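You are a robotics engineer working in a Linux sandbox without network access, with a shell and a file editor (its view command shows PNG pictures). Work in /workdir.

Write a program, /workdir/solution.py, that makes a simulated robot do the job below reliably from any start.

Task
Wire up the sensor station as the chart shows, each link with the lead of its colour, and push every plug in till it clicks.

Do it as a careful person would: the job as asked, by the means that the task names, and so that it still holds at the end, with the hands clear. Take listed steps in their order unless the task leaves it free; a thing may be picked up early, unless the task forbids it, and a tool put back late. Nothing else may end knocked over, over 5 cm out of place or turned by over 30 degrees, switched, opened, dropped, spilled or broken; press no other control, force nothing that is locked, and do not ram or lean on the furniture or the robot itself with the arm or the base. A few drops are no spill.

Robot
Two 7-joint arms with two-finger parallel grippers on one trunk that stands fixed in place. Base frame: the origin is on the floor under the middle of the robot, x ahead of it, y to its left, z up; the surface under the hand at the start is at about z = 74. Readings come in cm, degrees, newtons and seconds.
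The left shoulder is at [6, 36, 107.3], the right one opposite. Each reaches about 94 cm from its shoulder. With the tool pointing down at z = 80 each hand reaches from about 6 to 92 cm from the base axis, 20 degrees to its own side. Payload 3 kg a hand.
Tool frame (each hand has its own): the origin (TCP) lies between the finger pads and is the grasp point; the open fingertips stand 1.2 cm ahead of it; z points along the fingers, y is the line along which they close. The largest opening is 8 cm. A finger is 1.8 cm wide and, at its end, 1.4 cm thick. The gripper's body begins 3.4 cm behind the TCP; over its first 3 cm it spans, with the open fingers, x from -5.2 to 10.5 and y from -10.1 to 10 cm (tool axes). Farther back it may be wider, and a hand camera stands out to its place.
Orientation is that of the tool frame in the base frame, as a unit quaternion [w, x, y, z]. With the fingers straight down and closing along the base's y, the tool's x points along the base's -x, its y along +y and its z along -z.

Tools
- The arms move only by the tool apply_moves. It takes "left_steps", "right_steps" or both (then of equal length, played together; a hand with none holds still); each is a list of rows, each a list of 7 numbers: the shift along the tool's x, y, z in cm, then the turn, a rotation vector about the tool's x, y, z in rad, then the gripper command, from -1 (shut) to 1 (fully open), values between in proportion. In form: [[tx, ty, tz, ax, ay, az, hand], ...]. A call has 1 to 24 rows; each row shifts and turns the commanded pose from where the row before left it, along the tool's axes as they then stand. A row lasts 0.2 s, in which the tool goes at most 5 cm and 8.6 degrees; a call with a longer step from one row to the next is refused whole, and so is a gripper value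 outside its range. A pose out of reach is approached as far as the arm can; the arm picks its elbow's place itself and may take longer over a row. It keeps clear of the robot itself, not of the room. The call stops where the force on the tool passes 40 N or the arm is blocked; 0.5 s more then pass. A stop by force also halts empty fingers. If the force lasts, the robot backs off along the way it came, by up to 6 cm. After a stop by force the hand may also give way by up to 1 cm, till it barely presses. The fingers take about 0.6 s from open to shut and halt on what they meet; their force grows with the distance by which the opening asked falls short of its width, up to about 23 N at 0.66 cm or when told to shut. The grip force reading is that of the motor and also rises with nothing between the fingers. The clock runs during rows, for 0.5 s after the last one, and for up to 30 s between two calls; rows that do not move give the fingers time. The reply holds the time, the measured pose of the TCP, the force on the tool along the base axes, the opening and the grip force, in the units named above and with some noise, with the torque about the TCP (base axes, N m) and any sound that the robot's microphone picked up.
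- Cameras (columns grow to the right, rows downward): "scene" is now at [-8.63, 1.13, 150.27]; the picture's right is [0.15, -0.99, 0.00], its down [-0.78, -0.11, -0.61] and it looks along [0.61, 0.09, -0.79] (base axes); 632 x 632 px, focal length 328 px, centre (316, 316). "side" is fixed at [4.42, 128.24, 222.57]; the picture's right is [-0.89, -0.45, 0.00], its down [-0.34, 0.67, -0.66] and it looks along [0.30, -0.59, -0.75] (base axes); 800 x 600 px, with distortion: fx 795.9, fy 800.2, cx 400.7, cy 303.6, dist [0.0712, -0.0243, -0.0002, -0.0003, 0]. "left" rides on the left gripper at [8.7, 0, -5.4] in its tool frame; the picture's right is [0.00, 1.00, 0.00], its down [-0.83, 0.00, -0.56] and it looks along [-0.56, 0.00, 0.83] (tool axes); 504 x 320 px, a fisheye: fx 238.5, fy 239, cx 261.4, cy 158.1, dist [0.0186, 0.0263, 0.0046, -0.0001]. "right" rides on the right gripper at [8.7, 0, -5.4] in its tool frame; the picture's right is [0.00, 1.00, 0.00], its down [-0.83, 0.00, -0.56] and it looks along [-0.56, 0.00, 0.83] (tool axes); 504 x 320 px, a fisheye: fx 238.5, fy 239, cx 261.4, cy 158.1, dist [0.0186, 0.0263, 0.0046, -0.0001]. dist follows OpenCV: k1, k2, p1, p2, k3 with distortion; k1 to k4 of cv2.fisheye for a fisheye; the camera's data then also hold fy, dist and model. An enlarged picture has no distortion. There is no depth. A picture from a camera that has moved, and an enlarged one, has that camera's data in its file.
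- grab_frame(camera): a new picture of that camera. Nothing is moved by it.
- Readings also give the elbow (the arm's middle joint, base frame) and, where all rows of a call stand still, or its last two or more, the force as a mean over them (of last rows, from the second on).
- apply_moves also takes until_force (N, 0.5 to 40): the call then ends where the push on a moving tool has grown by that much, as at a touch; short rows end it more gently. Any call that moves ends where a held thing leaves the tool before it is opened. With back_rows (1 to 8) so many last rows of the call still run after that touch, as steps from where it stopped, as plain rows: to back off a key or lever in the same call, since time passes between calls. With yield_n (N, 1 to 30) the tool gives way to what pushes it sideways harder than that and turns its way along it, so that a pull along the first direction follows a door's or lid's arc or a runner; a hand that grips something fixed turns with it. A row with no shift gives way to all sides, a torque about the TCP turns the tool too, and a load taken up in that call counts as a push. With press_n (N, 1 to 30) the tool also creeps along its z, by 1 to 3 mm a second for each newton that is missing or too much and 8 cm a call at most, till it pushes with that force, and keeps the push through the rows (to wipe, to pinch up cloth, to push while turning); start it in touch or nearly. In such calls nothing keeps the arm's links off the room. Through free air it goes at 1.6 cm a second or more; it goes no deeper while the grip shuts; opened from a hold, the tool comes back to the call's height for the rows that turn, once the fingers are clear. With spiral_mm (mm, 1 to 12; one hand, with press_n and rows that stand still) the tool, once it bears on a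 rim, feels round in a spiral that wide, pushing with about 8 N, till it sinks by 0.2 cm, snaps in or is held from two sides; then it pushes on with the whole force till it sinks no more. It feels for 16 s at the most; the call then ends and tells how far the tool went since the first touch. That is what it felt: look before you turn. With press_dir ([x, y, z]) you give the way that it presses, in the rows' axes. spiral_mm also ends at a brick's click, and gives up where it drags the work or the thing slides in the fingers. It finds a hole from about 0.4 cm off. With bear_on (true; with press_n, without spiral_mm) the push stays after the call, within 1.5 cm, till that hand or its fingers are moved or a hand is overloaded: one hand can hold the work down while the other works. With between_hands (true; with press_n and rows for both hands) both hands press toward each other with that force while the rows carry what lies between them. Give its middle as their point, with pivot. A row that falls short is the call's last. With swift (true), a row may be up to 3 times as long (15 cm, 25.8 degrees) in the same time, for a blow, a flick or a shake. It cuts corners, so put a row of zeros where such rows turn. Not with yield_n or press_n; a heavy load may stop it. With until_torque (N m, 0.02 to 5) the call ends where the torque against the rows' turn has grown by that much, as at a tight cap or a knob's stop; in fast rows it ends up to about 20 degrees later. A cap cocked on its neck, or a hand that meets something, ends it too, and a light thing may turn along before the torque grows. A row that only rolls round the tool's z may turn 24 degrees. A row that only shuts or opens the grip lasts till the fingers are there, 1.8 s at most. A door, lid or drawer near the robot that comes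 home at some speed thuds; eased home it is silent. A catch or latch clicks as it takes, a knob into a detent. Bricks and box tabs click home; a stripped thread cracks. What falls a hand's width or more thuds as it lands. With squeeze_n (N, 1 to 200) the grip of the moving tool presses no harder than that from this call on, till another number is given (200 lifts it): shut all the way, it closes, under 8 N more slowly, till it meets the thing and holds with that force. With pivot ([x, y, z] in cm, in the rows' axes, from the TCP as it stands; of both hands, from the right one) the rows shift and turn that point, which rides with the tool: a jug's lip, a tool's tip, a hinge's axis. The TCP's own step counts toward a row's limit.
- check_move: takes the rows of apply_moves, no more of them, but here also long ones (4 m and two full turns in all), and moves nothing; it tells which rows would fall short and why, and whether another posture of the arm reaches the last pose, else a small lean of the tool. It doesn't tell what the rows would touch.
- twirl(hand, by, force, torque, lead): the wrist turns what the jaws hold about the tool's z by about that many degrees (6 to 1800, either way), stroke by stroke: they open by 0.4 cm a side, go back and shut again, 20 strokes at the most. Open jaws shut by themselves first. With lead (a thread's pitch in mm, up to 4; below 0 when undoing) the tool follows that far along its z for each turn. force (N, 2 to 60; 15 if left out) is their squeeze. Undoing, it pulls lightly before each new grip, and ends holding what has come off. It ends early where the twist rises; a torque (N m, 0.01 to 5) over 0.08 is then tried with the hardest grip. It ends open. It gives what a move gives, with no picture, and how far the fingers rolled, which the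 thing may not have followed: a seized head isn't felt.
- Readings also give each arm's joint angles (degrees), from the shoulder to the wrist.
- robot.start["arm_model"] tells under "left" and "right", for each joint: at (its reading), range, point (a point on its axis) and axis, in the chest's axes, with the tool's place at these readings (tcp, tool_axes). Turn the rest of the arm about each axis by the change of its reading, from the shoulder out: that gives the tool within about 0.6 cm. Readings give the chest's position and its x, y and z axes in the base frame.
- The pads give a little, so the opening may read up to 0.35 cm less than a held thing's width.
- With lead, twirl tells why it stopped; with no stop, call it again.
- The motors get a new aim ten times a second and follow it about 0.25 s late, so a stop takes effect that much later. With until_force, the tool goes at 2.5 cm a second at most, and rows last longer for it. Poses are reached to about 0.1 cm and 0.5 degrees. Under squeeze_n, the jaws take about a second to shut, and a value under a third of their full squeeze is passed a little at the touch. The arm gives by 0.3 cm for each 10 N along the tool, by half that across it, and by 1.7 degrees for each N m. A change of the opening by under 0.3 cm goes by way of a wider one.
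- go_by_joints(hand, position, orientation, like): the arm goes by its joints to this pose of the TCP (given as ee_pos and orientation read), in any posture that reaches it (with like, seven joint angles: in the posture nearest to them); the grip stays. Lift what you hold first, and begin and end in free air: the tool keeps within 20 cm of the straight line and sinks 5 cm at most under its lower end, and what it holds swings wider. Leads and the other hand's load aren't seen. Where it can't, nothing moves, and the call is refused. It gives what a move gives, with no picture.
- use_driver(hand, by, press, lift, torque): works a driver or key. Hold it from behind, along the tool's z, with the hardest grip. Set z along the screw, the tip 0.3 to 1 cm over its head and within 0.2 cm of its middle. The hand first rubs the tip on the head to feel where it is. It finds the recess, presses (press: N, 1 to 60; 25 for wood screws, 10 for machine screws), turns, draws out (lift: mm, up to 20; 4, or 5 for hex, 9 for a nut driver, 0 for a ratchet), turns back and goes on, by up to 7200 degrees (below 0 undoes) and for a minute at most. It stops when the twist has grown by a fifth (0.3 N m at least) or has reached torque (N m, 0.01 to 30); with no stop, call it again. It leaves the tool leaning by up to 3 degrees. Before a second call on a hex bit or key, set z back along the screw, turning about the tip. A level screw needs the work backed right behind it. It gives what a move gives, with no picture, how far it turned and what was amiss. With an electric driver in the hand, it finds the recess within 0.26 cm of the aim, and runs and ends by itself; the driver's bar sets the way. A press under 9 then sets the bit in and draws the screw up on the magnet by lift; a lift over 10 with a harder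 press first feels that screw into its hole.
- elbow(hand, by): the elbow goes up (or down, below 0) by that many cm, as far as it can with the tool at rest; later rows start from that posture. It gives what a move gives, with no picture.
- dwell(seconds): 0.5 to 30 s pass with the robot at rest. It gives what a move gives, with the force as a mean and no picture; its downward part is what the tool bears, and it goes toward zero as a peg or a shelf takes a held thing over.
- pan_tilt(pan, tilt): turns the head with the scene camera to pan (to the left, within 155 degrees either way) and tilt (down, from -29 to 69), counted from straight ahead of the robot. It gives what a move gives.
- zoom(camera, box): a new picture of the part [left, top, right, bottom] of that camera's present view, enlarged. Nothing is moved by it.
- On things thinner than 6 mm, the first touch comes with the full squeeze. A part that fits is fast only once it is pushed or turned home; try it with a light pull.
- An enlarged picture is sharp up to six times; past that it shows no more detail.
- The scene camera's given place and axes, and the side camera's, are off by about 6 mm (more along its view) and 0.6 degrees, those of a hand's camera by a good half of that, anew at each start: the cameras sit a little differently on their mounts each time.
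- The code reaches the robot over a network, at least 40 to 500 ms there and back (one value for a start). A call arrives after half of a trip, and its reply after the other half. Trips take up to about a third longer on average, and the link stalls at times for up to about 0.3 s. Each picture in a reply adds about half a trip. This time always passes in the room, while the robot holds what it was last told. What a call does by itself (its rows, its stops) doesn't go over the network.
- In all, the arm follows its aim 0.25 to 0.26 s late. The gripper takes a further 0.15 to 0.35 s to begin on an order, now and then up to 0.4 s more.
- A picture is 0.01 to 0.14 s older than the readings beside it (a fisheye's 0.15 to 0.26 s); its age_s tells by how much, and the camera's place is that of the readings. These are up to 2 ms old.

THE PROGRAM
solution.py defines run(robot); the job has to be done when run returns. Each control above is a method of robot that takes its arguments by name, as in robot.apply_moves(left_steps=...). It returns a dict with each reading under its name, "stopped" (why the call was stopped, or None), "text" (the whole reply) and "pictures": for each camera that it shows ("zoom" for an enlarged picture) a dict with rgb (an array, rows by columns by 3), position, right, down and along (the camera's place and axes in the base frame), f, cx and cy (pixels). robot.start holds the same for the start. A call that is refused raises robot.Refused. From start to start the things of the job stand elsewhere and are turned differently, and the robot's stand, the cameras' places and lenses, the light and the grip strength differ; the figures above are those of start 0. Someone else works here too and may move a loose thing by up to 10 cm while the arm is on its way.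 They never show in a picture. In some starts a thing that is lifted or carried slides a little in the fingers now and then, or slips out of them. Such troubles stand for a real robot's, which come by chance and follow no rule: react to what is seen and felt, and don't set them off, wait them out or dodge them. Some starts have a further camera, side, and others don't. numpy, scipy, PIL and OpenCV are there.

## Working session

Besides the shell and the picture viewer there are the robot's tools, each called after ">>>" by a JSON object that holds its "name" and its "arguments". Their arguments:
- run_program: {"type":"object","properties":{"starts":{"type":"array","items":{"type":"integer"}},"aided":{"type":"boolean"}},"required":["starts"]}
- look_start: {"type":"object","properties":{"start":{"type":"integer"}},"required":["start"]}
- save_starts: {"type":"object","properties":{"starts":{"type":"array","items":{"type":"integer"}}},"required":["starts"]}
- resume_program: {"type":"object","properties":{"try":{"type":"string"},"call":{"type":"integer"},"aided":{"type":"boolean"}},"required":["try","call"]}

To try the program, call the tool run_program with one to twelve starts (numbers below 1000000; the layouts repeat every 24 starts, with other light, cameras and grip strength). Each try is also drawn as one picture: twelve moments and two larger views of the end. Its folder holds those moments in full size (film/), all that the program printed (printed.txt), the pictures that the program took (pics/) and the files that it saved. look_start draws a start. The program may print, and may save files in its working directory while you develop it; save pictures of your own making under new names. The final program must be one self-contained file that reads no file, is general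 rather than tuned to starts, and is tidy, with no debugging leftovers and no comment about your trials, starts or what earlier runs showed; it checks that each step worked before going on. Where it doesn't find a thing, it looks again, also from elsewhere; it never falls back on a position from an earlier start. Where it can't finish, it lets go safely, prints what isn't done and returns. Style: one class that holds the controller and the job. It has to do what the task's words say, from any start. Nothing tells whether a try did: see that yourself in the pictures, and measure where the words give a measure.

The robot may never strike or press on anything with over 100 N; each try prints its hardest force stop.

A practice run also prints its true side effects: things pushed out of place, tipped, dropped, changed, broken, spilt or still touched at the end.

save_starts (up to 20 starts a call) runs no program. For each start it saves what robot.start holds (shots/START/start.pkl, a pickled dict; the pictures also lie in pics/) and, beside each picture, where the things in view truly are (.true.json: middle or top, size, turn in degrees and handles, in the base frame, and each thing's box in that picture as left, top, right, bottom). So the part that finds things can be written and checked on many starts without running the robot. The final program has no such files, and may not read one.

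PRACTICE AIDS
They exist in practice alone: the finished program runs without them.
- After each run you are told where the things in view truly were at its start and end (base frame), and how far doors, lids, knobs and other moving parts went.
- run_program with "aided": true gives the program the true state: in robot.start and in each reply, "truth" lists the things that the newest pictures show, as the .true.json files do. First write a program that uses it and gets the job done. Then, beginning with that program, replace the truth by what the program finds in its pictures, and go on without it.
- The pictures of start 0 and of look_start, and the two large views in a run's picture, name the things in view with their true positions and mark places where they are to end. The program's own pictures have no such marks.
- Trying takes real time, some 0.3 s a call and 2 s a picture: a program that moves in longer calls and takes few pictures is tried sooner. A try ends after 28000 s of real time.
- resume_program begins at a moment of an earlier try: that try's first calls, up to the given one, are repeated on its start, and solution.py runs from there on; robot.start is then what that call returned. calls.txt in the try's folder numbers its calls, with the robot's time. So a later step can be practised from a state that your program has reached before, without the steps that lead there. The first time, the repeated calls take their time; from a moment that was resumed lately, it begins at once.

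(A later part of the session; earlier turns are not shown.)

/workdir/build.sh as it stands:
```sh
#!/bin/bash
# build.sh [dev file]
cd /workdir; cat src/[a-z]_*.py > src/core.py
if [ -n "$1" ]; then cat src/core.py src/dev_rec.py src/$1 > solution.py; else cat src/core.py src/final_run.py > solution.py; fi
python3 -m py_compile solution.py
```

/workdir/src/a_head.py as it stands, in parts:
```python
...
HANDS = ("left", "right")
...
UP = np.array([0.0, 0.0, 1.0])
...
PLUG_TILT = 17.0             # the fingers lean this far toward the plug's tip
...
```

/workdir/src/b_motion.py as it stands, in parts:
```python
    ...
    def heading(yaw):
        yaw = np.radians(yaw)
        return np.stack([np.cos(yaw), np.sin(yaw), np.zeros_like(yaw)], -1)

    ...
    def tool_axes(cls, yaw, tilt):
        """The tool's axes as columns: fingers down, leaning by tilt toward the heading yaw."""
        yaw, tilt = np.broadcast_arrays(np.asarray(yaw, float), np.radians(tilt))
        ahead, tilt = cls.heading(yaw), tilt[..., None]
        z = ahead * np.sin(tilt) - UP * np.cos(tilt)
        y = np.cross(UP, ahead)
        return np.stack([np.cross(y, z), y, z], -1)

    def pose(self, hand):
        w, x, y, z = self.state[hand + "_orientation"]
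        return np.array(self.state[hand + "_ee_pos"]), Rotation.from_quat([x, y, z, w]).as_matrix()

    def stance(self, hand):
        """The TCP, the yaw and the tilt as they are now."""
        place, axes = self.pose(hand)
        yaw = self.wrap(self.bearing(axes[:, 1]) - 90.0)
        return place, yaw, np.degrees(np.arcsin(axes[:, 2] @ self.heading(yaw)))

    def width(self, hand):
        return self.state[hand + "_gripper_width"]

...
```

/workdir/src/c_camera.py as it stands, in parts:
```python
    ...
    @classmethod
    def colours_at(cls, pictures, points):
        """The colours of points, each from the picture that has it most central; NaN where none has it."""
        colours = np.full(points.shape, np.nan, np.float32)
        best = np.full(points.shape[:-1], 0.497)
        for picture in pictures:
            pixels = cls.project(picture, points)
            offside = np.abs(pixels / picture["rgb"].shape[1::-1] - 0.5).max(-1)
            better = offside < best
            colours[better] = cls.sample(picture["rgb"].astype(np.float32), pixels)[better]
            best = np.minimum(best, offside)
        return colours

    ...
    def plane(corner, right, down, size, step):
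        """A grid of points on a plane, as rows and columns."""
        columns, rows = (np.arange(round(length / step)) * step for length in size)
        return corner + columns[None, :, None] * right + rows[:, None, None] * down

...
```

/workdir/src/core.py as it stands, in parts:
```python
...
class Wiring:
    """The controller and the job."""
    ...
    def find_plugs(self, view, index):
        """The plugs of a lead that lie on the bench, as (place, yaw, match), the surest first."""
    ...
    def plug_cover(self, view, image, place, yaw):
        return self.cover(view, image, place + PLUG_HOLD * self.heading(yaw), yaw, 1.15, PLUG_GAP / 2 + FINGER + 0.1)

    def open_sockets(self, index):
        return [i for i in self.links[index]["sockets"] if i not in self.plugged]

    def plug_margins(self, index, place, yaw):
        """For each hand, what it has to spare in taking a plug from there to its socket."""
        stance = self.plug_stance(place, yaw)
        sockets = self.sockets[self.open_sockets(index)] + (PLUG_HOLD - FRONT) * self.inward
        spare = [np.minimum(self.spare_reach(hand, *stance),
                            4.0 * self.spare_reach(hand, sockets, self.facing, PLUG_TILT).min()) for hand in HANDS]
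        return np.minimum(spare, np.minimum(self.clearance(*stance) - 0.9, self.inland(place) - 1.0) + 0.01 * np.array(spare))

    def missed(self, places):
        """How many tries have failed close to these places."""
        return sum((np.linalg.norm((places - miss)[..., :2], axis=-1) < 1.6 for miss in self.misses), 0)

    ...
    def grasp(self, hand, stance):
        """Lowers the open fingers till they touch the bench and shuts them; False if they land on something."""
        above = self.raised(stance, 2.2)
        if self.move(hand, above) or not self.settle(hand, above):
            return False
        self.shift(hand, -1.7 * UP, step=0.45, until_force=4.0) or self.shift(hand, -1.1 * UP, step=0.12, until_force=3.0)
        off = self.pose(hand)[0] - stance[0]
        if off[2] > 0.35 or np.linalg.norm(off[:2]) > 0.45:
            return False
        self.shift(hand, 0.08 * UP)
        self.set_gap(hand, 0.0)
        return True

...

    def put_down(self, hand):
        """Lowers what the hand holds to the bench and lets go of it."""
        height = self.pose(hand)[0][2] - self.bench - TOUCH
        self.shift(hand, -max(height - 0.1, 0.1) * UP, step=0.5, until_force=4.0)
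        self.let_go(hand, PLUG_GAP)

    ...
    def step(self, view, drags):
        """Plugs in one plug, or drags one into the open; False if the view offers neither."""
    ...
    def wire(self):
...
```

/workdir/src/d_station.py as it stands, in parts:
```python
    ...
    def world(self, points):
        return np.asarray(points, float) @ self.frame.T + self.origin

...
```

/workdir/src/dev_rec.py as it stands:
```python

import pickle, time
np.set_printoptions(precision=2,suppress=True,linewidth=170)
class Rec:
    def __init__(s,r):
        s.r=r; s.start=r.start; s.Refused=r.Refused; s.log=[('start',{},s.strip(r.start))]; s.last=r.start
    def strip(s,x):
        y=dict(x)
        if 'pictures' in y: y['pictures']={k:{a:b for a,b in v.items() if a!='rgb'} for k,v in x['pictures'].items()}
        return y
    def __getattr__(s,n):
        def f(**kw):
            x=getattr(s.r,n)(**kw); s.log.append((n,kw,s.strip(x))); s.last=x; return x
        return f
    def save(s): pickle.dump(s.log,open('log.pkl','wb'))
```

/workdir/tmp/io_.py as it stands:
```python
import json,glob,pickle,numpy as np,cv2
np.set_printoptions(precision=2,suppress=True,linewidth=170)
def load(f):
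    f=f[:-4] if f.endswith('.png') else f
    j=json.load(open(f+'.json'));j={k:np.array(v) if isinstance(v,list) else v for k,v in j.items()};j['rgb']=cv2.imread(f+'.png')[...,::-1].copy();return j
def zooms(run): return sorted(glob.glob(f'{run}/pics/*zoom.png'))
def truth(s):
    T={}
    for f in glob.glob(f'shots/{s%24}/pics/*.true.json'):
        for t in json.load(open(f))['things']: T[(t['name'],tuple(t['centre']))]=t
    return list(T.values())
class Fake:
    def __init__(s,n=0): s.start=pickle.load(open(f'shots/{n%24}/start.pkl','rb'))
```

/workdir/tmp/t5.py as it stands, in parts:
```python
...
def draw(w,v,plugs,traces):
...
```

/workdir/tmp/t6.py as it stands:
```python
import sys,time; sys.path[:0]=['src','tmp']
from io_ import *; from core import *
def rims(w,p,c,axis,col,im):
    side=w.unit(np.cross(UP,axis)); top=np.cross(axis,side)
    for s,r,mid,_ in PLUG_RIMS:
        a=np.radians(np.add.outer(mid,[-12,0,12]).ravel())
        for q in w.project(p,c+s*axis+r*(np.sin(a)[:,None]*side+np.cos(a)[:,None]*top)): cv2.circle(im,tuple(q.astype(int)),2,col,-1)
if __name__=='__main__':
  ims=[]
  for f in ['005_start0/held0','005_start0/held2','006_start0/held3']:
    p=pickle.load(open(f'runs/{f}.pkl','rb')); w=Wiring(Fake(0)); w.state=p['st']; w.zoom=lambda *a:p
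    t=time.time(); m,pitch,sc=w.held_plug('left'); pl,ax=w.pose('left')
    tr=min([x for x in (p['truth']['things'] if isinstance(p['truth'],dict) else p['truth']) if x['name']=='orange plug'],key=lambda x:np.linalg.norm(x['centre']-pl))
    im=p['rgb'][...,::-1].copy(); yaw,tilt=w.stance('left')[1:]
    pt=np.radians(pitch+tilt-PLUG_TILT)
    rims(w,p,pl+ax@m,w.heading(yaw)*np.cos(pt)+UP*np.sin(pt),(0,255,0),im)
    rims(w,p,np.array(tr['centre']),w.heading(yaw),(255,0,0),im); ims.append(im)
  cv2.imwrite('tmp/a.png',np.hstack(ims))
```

View /workdir/tmp/a.png

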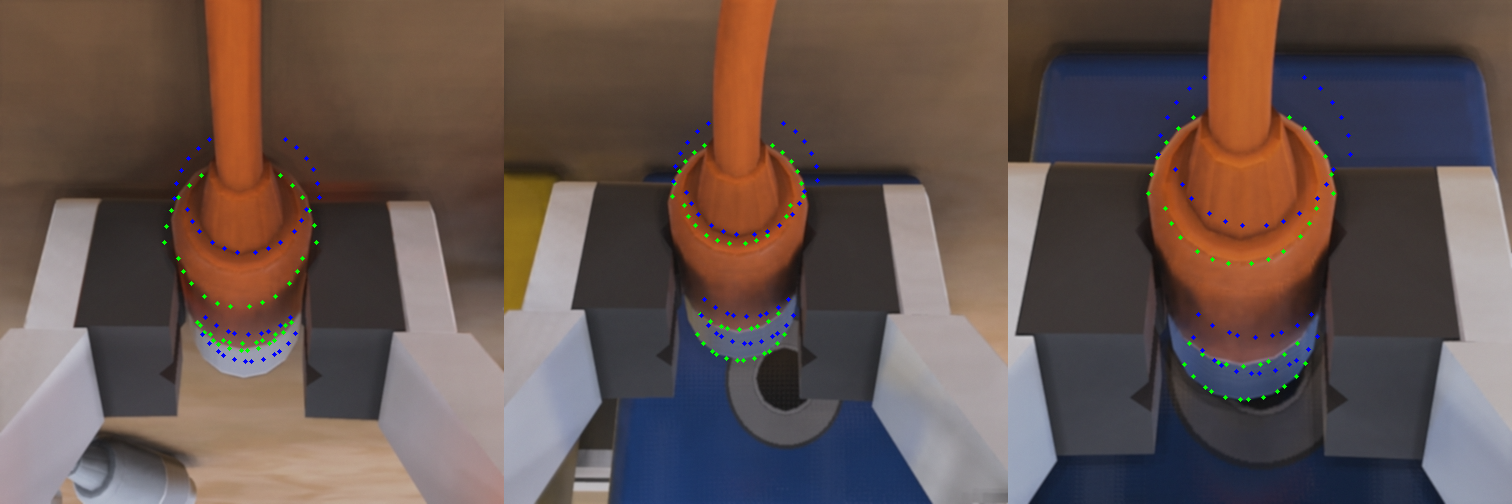

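```bash
cd /workdir; cat > src/dev_job.py <<'E'
USE_TRUTH=True
def F(x):
    if isinstance(x,(tuple,list)): return '('+' '.join(F(a) for a in x)+')'
    if isinstance(x,np.ndarray) and x.ndim: return '['+' '.join(f'{a:.1f}' for a in x.ravel())+']'
    if isinstance(x,(float,np.floating)) or isinstance(x,np.ndarray): return f'{float(x):.2f}'
    if isinstance(x,dict): return 'V'
    return str(x)
LOG=[]
def say(*a): LOG.append(' '.join(str(x) for x in a))
class Dev(Wiring):
    nheld=0; nview=0
    def t(s): return f"#{len(s.robot.log)-1} t{s.state['time']:.0f}"
    def zoom(s,c,p):
        x=super().zoom(c,p); s.lastpic=x; return x
    def call(s,control,**kw):
        r=super().call(control,**kw)
        if r.get('stopped') and 'until_force' not in kw and 'press_n' not in kw: say('   STOP',s.t(),r['stopped'][:100])
        for l in r['text'].splitlines():
            if l.startswith('heard'): say('   ',s.t(),l)
        return r
    def look(s):
        pickle.dump({k:v for k,v in vars(s).items() if k not in('robot','state','lastpic')},open(f'state{len(s.robot.log)-1}.pkl','wb')) if False else None
        s.shots=[]; v=super().look(); return v
    def top_view(s,pictures,middle,half):
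        s.nview+=1
        pickle.dump(dict(pictures=[{k:v for k,v in p.items() if k!='rgb'} for p in pictures],call=len(s.robot.log)-1,middle=middle,half=half,truth=s.robot.last.get('truth'),
            vars={k:v for k,v in vars(s).items() if k not in('robot','lastpic','lenses')}),open(f'view{s.nview:02d}.pkl','wb'))
        return super().top_view(pictures,middle,half)
    def truth_plug(s,pl):
        T=s.robot.last.get('truth')
        if not T: return None
        T=T['things'] if isinstance(T,dict) else T
        T=[x for x in T if x['name'].endswith('plug')]
        return min(T,key=lambda x:np.linalg.norm(np.array(x['centre'])-pl)) if T else None
    def held_plug(s,hand):
        out=super().held_plug(hand); pl,ax=s.pose(hand); tr=s.truth_plug(pl); s.nheld+=1
        pickle.dump(dict(picture={k:v for k,v in s.lastpic.items() if k!='rgb'},call=len(s.robot.log)-1,hand=hand,state={k:v for k,v in s.state.items() if k not in('pictures','truth')},truth=tr),open(f'held{s.nheld:02d}.pkl','wb'))
        lv=s.tool_axes(0.,PLUG_TILT)
        say('   held',s.nheld,np.round(lv@out[0],2),F(out[1:]),'true',tr and (np.round(lv@ax.T@(tr['centre']-pl),2),tr['tilt'],tr['yaw']))
        if USE_TRUTH and tr: return (ax.T@(tr['centre']-pl),0.0,1.0)
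        return out
def logged(name,pre=True):
    def f(s,*a,**k):
        if pre: say(s.t(),f'v{s.nview}',name,F(a)[1:-1])
        r=getattr(Wiring,name)(s,*a,**k)
        if not pre: say('  ',s.t(),name,F(a[1:])[1:-1],'->',F(r),'at',F(s.stance(a[0] if a[0] in HANDS else a[1])),'w',s.width(a[0] if a[0] in HANDS else a[1]))
        return r
    setattr(Dev,name,f)
for n in('drag','plug_in'): logged(n)
for n in('grasp','press','put_down'): logged(n,False)
def run(robot):
    r=Rec(robot); w=Dev(r); t0=time.time()
    try: w.wire()
    except Exception as e:
        import traceback; say(traceback.format_exc()[-700:]); print('EXC',repr(e))
    finally:
        r.save(); open('steps.txt','w').write('\n'.join(LOG)+'\n')
        print('plugged',sorted(w.plugged),'drags',sum(' drag ' in l for l in LOG),'picks',sum(' plug_in ' in l for l in LOG),'presses',sum(' press ' in l for l in LOG),'t',w.state['time'],'real',int(time.time()-t0))
E
./build.sh dev_job.py
```

```text
(no output)
```

>>> {"name": "run_program", "arguments": {"starts": [1], "aided": true}}

```text
start 1: the program ran to its end; ended at 1574 s after 744 calls; force stops 0; side effects: none; picture: runs/012_start1/film.png
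truly, at the start (base frame, cm): orange lead middle [58.2, 46.6, 74.3]; orange plug middle [71.8, 48.6, 74.7], turned 89.0 degrees; orange plug middle [71.8, 44.2, 74.7], turned 89.0 degrees; grey lead middle [79.6, 29.3, 74.3]; grey plug middle [92.1, 33.5, 74.7], turned 111.0 degrees; grey plug middle [93.6, 29.3, 74.7], turned 111.0 degrees; purple lead middle [58.4, -36.4, 74.3]; purple plug middle [71.6, -32.3, 74.7], turned 98.0 degrees; purple plug middle [72.2, -36.7, 74.7], turned 98.0 degrees; green lead middle [67.5, -49.0, 74.3]; green plug middle [79.5, -42.3, 74.7], turned 110.0 degrees; green plug middle [81.0, -46.4, 74.7], turned 110.0 degrees; wiring chart middle [94.4, 0.0, 95.3], turned -90.0 degrees
truly, at the end (base frame, cm): orange lead middle [56.4, 12.8, 76.0]; orange plug middle [67.3, 2.6, 78.0], turned 90.0 degrees; orange plug middle [67.3, 23.0, 78.0], turned 91.0 degrees; grey lead middle [79.6, 29.3, 74.3]; grey plug middle [92.1, 33.5, 74.7], turned 111.0 degrees; grey plug middle [93.6, 29.3, 74.7], turned 111.0 degrees; purple lead middle [54.8, -13.1, 75.5]; purple plug middle [67.3, -15.5, 78.0], turned 90.0 degrees; purple plug middle [67.3, -7.8, 78.0], turned 90.0 degrees; green lead middle [56.6, -12.5, 75.9]; green plug middle [67.3, -23.0, 78.0], turned 90.0 degrees; green plug middle [67.3, -2.6, 78.0], turned 90.0 degrees
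EXC RuntimeError('no way to take hold of a lead')
plugged [0, 1, 2, 3, 4, 7] drags 38 picks 6 presses 6 t 1572.4 real 2566
```

```bash
cd /workdir; head -62 runs/012_start1/steps.txt | cut -c1-170
```

```text
#39 t61 v1 plug_in 0 right ([79.6 -42.2 74.8] 18.86 0.99) 0
   #46 t78 grasp ([78.7 -42.5 75.4] 19.47 17.00) -> True at ([78.8 -42.5 75.5] 19.44 17.03) w 1.4
   held 1 [ 1.55  0.06 -0.26] (-4.50 0.67) true (array([ 0.79, -0.01, -0.75]), 90, 90.0)
    #52 t90 heard: snap
   #52 t95 press 15.00 -> True at ([66.6 -23.0 78.8] -0.02 15.87) w 1.4
#58 t102 v3 plug_in 0 right ([80.8 -46.4 74.8] -22.56 0.99) 3
   #66 t120 grasp ([79.8 -46.1 75.4] -22.06 17.00) -> True at ([79.7 -46.1 75.5] -22.04 17.00) w 1.4
   held 2 [ 0.85  0.   -0.41] (5.50 0.71) true (array([ 0.91, -0.02, -0.74]), 94, 91.0)
    #71 t134 heard: snap
   #71 t138 press 15.00 -> True at ([66.4 -2.6 78.8] -0.21 15.74) w 1.4
#77 t146 v5 plug_in 3 left ([71.4 44.1 74.8] -0.46 0.98) 7
   #84 t162 grasp ([70.6 44.2 75.4] -0.12 17.00) -> True at ([70.7 44.2 75.5] -0.34 17.14) w 1.39
   held 3 [ 1.38 -0.06 -0.85] (0.50 0.65) true (array([ 1.1 , -0.05, -0.7 ]), 89, 90.0)
    #89 t172 heard: snap
   #89 t177 press 15.00 -> True at ([66.3 23.0 78.8] 0.58 16.55) w 1.39
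#95 t184 v7 plug_in 3 left ([69.2 43.9 74.8] 31.19 0.98) 4
   #102 t200 grasp ([68.7 43.5 75.4] 31.51 17.00) -> True at ([68.6 43.5 75.6] 31.10 17.10) w 1.4
   held 4 [ 1.53 -0.06 -0.99] (0.50 0.68) true (array([ 1.16, -0.01, -0.79]), 90, 90.0)
    #107 t212 heard: snap
   #107 t218 press 15.00 -> True at ([66.2 2.6 78.8] 0.50 15.87) w 1.4
#113 t226 v9 drag 1 right ([63.6 -37.9 75.4] 7.81 3.00) ([61.1 -42.9 75.4] 7.81 3.00)
   #121 t245 grasp ([63.0 -37.9 75.4] 12.00 3.00) -> True at ([63.1 -38.1 75.4] 12.06 2.89) w 0.35
   #125 t254 put_down  -> None at ([60.5 -42.9 83.1] 11.95 3.00) w 2.37
#129 t258 v11 drag 1 right ([63.5 -33.7 75.4] 12.33 27.00) ([66.0 -46.2 75.4] 12.33 27.00)
   #136 t275 grasp ([62.5 -33.9 75.4] 12.00 27.00) -> True at ([62.5 -33.8 75.6] 11.88 26.83) w 0.28
   #141 t288 put_down  -> None at ([64.9 -46.5 83.4] 11.89 26.97) w 2.43
#145 t292 v13 drag 1 right ([61.2 -46.3 75.4] 5.54 3.00) ([61.2 -53.8 75.4] 5.54 3.00)
   #152 t310 grasp ([61.4 -46.2 75.4] 8.00 3.00) -> True at ([61.5 -46.2 75.4] 8.03 2.87) w 0.34
   #156 t325 put_down  -> None at ([61.5 -53.8 83.0] 8.03 3.45) w 2.44
#160 t328 v15 drag 1 right ([63.5 -55.7 75.4] 52.98 3.00) ([58.5 -45.7 75.4] 52.98 3.00)
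   #169 t349 grasp ([63.1 -56.0 75.4] 52.00 3.00) -> True at ([63.1 -56.1 75.4] 51.69 2.97) w 0.39
   #174 t363 put_down  -> None at ([58.1 -46.1 83.3] 52.11 3.13) w 2.44
#178 t366 v17 drag 1 right ([57.4 -47.8 75.4] 21.88 3.00) ([62.4 -60.3 75.4] 21.88 3.00)
   #185 t384 grasp ([56.9 -47.8 75.4] 22.00 3.00) -> True at ([56.9 -47.8 75.4] 22.14 2.88) w 0.38
   #190 t397 put_down  -> None at ([62.0 -60.3 83.1] 21.67 2.90) w 2.36
#194 t401 v19 drag 1 right ([68.3 -53.9 75.4] 37.52 3.00) ([73.3 -51.4 75.4] 7.52 3.00)
   #202 t420 grasp ([67.9 -54.0 75.4] 42.00 3.00) -> True at ([67.9 -54.1 75.4] 42.35 2.94) w 0.33
   #206 t430 put_down  -> None at ([72.7 -51.5 83.1] 11.83 2.99) w 2.44
#210 t433 v21 drag 1 right ([73.5 -52.3 75.4] 16.20 3.00) ([78.5 -52.3 75.4] 16.20 3.00)
   #217 t452 grasp ([73.7 -52.0 75.4] 24.00 3.00) -> True at ([73.7 -52.0 75.3] 23.79 3.15) w 0.34
   #221 t461 put_down  -> None at ([78.7 -52.1 83.1] 23.78 3.12) w 2.43
#225 t465 v23 drag 1 right ([78.5 -52.5 75.4] 22.73 3.00) ([76.0 -47.5 75.4] 22.73 3.00)
   #232 t485 grasp ([78.1 -52.3 75.4] 26.00 3.00) -> True at ([78.2 -52.4 75.4] 25.91 3.20) w 0.32
   #236 t494 put_down  -> None at ([75.6 -47.2 83.0] 26.26 2.92) w 2.41
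#240 t498 v25 drag 1 right ([76.6 -48.4 75.4] 40.00 3.00) ([76.6 -53.4 75.4] 10.00 3.00)
   #247 t517 grasp ([76.4 -48.0 75.4] 46.00 3.00) -> True at ([76.4 -48.0 75.4] 46.20 2.94) w 0.34
   #251 t526 put_down  -> None at ([76.4 -53.1 83.0] 16.10 3.16) w 2.44
#255 t530 v27 drag 1 right ([76.6 -53.7 75.4] 19.27 3.00) ([74.1 -48.7 75.4] 19.27 3.00)
   #263 t550 grasp ([76.5 -53.5 75.4] 24.00 3.00) -> True at ([76.4 -53.6 75.4] 24.27 3.08) w 0.33
   #267 t559 put_down  -> None at ([74.0 -48.4 83.1] 23.78 2.85) w 2.42
#271 t563 v29 drag 1 right ([74.8 -49.3 75.4] 35.83 3.00) ([74.8 -54.3 75.4] 35.83 3.00)
   #278 t583 grasp ([74.7 -49.0 75.4] 40.00 3.00) -> True at ([74.7 -49.0 75.4] 39.87 3.14) w 0.35
   #282 t592 put_down  -> None at ([74.8 -54.0 82.9] 39.78 2.91) w 2.43
#286 t596 v31 drag 1 right ([74.8 -54.4 75.4] 33.76 3.00) ([72.3 -49.4 75.4] 33.76 3.00)
   #294 t616 grasp ([74.3 -54.3 75.4] 38.00 3.00) -> True at ([74.3 -54.4 75.4] 38.32 3.08) w 0.35
   #298 t625 put_down  -> None at ([71.8 -49.4 83.1] 37.81 2.93) w 2.46
#302 t629 v33 drag 1 right ([72.4 -49.4 75.4] 37.57 3.00) ([77.4 -49.4 75.4] 7.57 3.00)
   #310 t649 grasp ([72.4 -49.0 75.4] 40.00 3.00) -> True at ([72.4 -49.0 75.4] 40.13 2.86) w 0.35
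   #314 t658 put_down  -> None at ([77.5 -49.0 83.0] 10.21 3.10) w 2.4
#318 t662 v35 drag 1 right ([77.4 -50.1 75.4] 27.31 3.00) ([77.4 -55.1 75.4] 27.31 3.00)
   #325 t681 grasp ([76.9 -50.1 75.4] 32.00 3.00) -> True at ([76.9 -50.1 75.4] 32.05 3.01) w 0.33
   #329 t690 put_down  -> None at ([76.9 -55.1 83.1] 32.04 3.41) w 2.44
```

```bash
cd /workdir; cat > tmp/rv.py <<'E'
"""rv.py run view...: replays saved views"""
import sys,time,os; sys.path[:0]=['src','tmp']
from io_ import *; import core
from core import *
from t5 import draw
def restore(run,n):
    d=pickle.load(open(f'{run}/view{n:02d}.pkl','rb')); w=Wiring(Fake(0)); vars(w).update(d['vars']); w.hand_points=Wiring(Fake(0)).hand_points
    k=len(d['pictures']); pics=[dict(p,rgb=cv2.imread(f"{run}/pics/{d['call']-k+1+i:03d}_zoom.png")[...,::-1].copy()) for i,p in enumerate(d['pictures'])]
    return w,w.top_view(pics,d['middle'],d['half']),pics,d
def plan(w,v,drags=None):
    out=[]
    w.drag=lambda *a:out.append(('drag',a)); w.plug_in=lambda *a:out.append(('plug',a))
    t=time.time(); w.step(v,drags or [0]*4); return out,round(time.time()-t,1)
if __name__=='__main__':
  run=glob.glob(f'runs/{sys.argv[1]}*')[0]; ims=[]
  for n in map(int,sys.argv[2:]):
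    w,v,pics,d=restore(run,n); P=[]; print('view',n,'call',d['call'],sorted(w.plugged))
    for i in range(4):
        if not w.open_sockets(i): continue
        pl=w.find_plugs(v,i); P+=pl
        for p in pl: print('  ',i,p[0][:2],f'{p[1]:.0f} m{p[2]:.2f}','marg',w.plug_margins(i,*p[:2]),'cover %.2f'%w.plug_cover(v,v['things'],*p[:2]),'missed',w.missed(p[0]))
    if len(pics)>1: print('  ',plan(w,v))
    im=draw(w,v,P,[])
    if len(pics)==1: im=np.hstack([cv2.resize(im,(504,504)),pics[0]['rgb'][::-1,::-1,::-1]])
    ims.append(im)
  W=max(i.shape[1] for i in ims); im=np.vstack([np.pad(i,((0,4),(0,W-i.shape[1]),(0,0))) for i in ims]); s=min(1,1100/im.shape[0],1000/W)
  cv2.imwrite('tmp/a.png',cv2.resize(im,None,fx=s,fy=s,interpolation=cv2.INTER_AREA))
E
python3 tmp/rv.py 012 1 9 19 | cut -c1-220
```

```text
[ WARN:0@0.895] global loadsave.cpp:275 findDecoder imread_('runs/012_start1/pics/037_zoom.png'): can't open/read file: check file path/integrity
Traceback (most recent call last):
  File "/workdir/tmp/rv.py", line 17, in <module>
    w,v,pics,d=restore(run,n); P=[]; print('view',n,'call',d['call'],sorted(w.plugged))
               ~~~~~~~^^^^^^^
  File "/workdir/tmp/rv.py", line 8, in restore
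    k=len(d['pictures']); pics=[dict(p,rgb=cv2.imread(f"{run}/pics/{d['call']-k+1+i:03d}_zoom.png")[...,::-1].copy()) for i,p in enumerate(d['pictures'])]
                                           ~~~~~~~~~~~~~~~~~~~~~~~~~~~~~~~~~~~~~~~~~~~~~~~~~~~~~~~~^^^^^^^^^^
TypeError: 'NoneType' object is not subscriptable
```

View /workdir/tmp/a.png

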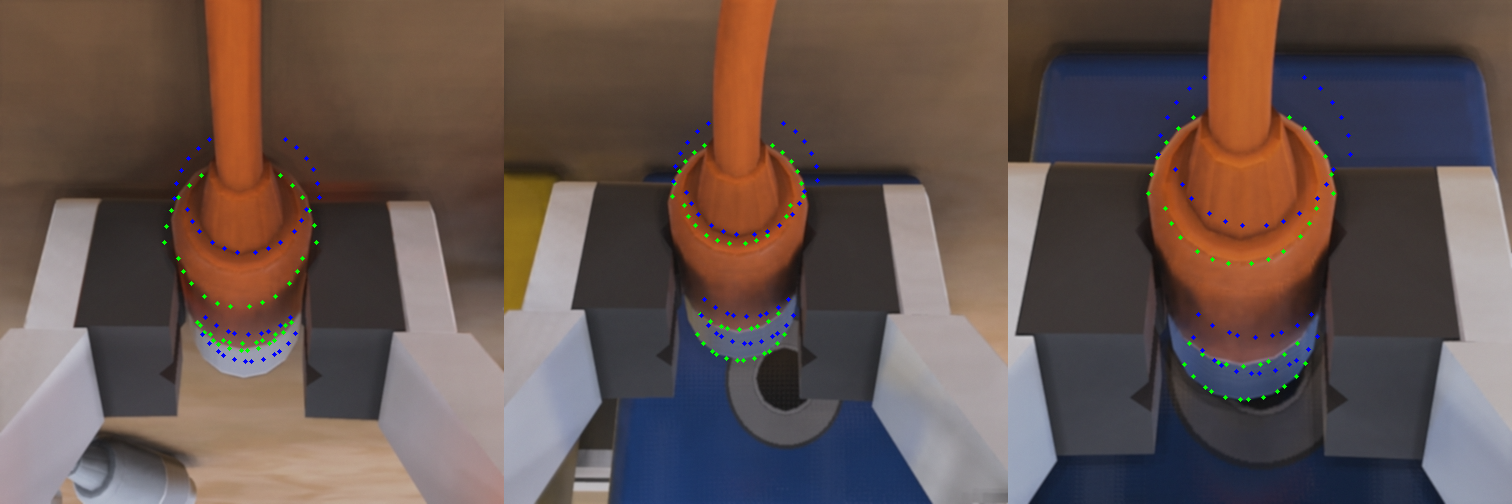

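```bash
cd /workdir; ls runs/012_start1/pics | grep png | wc -l; ls runs/012_start1/pics | grep png | sed -n '18,34p' | tr '\n' ' '; ls runs/012_start1/pics | grep png | tail -3; sed -n '34,42p' runs/012_start1/calls.txt | cut -c1-100; du -sh runs/012_start1; df -h . | tail -1
```

```text
208
030_zoom.png 033_zoom.png 035_zoom.png 038_zoom.png 040_zoom.png 043_zoom.png 046_zoom.png 047_zoom.png 048_zoom.png 051_zoom.png 061_zoom.png 071_zoom.png 072_zoom.png 073_zoom.png 076_zoom.png 087_zoom.png 095_zoom.png 804_zoom.png
805_zoom.png
806_zoom.png
34 55.9 s apply_moves
35 56.3 s zoom
36 61.1 s apply_moves
37 61.8 s zoom
38 62.2 s zoom
39 62.7 s zoom
40 69.1 s apply_moves
41 69.4 s zoom
42 71.0 s apply_moves
89M	runs/012_start1
/dev/vda        252G  1.8G   80G   3% /
```

```bash
cd /workdir; cat >> tmp/io_.py <<'E'
_logs={}
def zoom_at(run,call,back=0):
    if run not in _logs: _logs[run]=([i for i,x in enumerate(pickle.load(open(run+'/log.pkl','rb'))) if x[0]=='zoom'],sorted(zooms(run),key=lambda f:int(f.split('/')[-1].split('_')[0])))
    calls,files=_logs[run]; k=max(i for i,c in enumerate(calls) if c<=call)
    return cv2.imread(files[k-back+len(files)-len(calls)])[...,::-1].copy()
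E
sed -i "s|rgb=cv2.imread(f\"{run}/pics/{d\['call'\]-k+1+i:03d}_zoom.png\")\[...,::-1\].copy()|rgb=zoom_at(run,d['call'],k-1-i)|" tmp/rv.py; python3 tmp/rv.py 012 1 9 19 | cut -c1-220
```

```text
view 1 call 39 []
   0 [ 79.59 -42.22] 19 m0.99 marg [-26.98   3.95] cover 0.60 missed 0
   0 [ 81.06 -46.41] 19 m0.98 marg [-31.09   7.13] cover 0.59 missed 0
   1 [ 71.64 -32.29] 8 m0.98 marg [-13.37  -3.06] cover 0.24 missed 0
   1 [ 72.3  -36.67] 8 m0.98 marg [-17.06  -0.58] cover 0.27 missed 0
   2 [91.9  33.52] 21 m0.99 marg [ -2.62 -26.69] cover 0.12 missed 0
   2 [93.71 29.46] 21 m0.96 marg [ -5.56 -25.55] cover 0.13 missed 0
   3 [71.44 48.55] -1 m0.98 marg [ 10.09 -25.36] cover 0.24 missed 0
   3 [71.41 44.14] -1 m0.98 marg [  5.7  -21.71] cover 0.26 missed 0
   ([('plug', (0, 'right', (array([ 79.59, -42.22,  74.75]), np.float64(18.860211015458106), np.float32(0.98592687)), 0))], 0.4)
view 9 call 113 [0, 3, 4, 7]
   1 [ 72.29 -36.68] 8 m0.98 marg [-17.07  -0.56] cover 0.30 missed 0
   1 [ 71.63 -32.3 ] 8 m0.98 marg [-13.37  -3.05] cover 0.22 missed 0
   2 [91.87 33.49] 21 m0.99 marg [ -2.59 -26.64] cover 0.13 missed 0
   2 [93.76 29.48] 20 m0.96 marg [ -5.5  -25.63] cover 0.15 missed 0
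   ([('drag', (1, 'right', (array([ 63.59, -37.88,  75.42]), np.float64(7.814416405001168), np.float64(3.0)), (array([ 61.09, -42.88,  75.42]), np.float64(7.814416405001168), np.float64(3.0))))], 1.0)
view 19 call 194 [0, 3, 4, 7]
   1 [ 72.21 -49.67] 46 m0.99 marg [-31.49  12.95] cover 0.99 missed 0
   1 [ 70.05 -42.85] 42 m0.99 marg [-24.24   7.39] cover 0.96 missed 0
   1 [ 72.05 -49.58] 50 m0.94 marg [-31.85  12.7 ] cover 1.00 missed 0
   1 [ 69.96 -42.72] 49 m0.89 marg [-24.91   8.05] cover 1.00 missed 0
   2 [91.86 33.48] 21 m0.99 marg [ -2.59 -26.62] cover 0.12 missed 0
   2 [93.77 29.48] 21 m0.96 marg [ -5.52 -25.62] cover 0.16 missed 0
   ([('drag', (1, 'right', (array([ 68.31, -53.92,  75.42]), np.float64(37.517152432876), np.float64(3.0)), (array([ 73.31, -51.42,  75.42]), np.float64(7.517152432876003), np.float64(3.0))))], 1.0)
```

View /workdir/tmp/a.png

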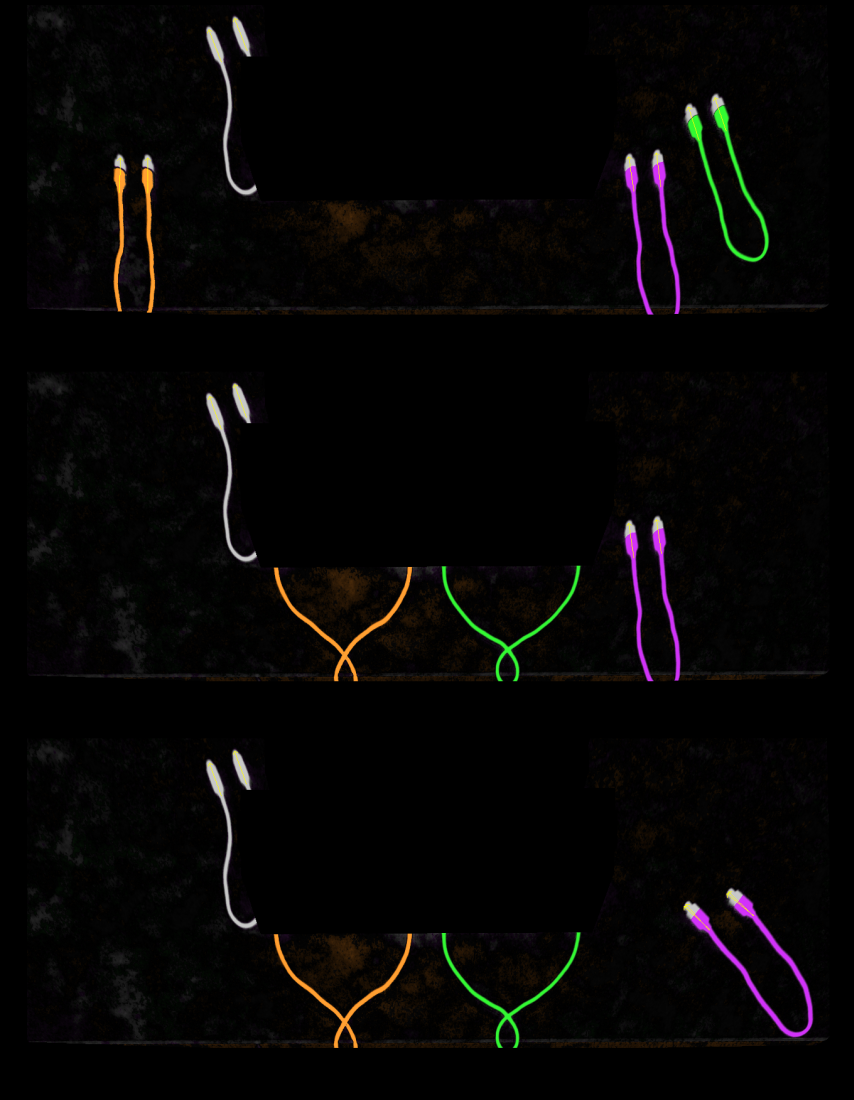

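```bash
cd /workdir; cat > tmp/seq.py <<'E'
"""seq.py run side view...: tiles one side of successive scene views"""
import sys; sys.path[:0]=['src','tmp']
from rv import *
run=glob.glob(f'runs/{sys.argv[1]}*')[0]; ims=[]
for n in map(int,sys.argv[3:]):
    w,v,pics,d=restore(run,n)
    g=w.plane(w.world([30,68,74.2]),-w.across,-w.inward,(136,58),0.2)
    im=np.nan_to_num(w.colours_at(pics,g)).astype(np.uint8)[...,::-1]
    im=(im[:,:380] if sys.argv[2]=='L' else im[:,300:]).copy(); cv2.putText(im,str(n),(4,16),0,.6,(0,255,255),2); ims.append(im)
while len(ims)%4: ims.append(ims[0]*0)
cv2.imwrite('tmp/a.png',np.vstack([np.hstack(ims[i:i+4]) for i in range(0,len(ims),4)]))
E
python3 tmp/seq.py 012 R 3 9 11 13 15 17 19 21
cat > tmp/hv.py <<'E'
import sys; sys.path[:0]=['src','tmp']
from t6 import *
def held(run,n):
    d=pickle.load(open(f'{run}/held{n:02d}.pkl','rb')); w=Wiring(Fake(0)); w.state=d['state']; p=dict(d['picture'],rgb=zoom_at(run,d['call'])); w.zoom=lambda *a:p
    return w,p,d
if __name__=='__main__':
  ims=[]
  for a in sys.argv[1:]:
    r,n=a.split(':'); w,p,d=held(glob.glob(f'runs/{r}*')[0],int(n)); hand=d['hand']; tr=d['truth']
    m,pitch,sc=w.held_plug(hand); pl,ax=w.pose(hand); yaw,tilt=w.stance(hand)[1:]; im=p['rgb'][...,::-1].copy()
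    pt=np.radians(pitch+tilt-PLUG_TILT); rims(w,p,pl+ax@m,w.heading(yaw)*np.cos(pt)+UP*np.sin(pt),(0,255,255),im)
    if tr: pt=np.radians(90-tr['tilt']); rims(w,p,np.array(tr['centre']),w.heading(yaw)*np.cos(pt)+UP*np.sin(pt),(255,0,0),im)
    ims.append(cv2.resize(im,(400,400),interpolation=cv2.INTER_AREA))
  while len(ims)%3: ims.append(ims[0]*0)
  cv2.imwrite('tmp/b.png',np.vstack([np.hstack(ims[i:i+3]) for i in range(0,len(ims),3)]))
E
python3 tmp/hv.py 012:{1..6}; grep held runs/012_start1/steps.txt
```

```text
   held 1 [ 1.55  0.06 -0.26] (-4.50 0.67) true (array([ 0.79, -0.01, -0.75]), 90, 90.0)
   held 2 [ 0.85  0.   -0.41] (5.50 0.71) true (array([ 0.91, -0.02, -0.74]), 94, 91.0)
   held 3 [ 1.38 -0.06 -0.85] (0.50 0.65) true (array([ 1.1 , -0.05, -0.7 ]), 89, 90.0)
   held 4 [ 1.53 -0.06 -0.99] (0.50 0.68) true (array([ 1.16, -0.01, -0.79]), 90, 90.0)
   held 5 [ 0.37 -0.03 -0.08] (-4.00 0.68) true (array([ 0.73, -0.03, -0.75]), 90, 90.0)
   held 6 [ 1.44 -0.03 -0.63] (10.00 0.75) true (array([ 0.8 , -0.06, -0.74]), 90, 90.0)
```

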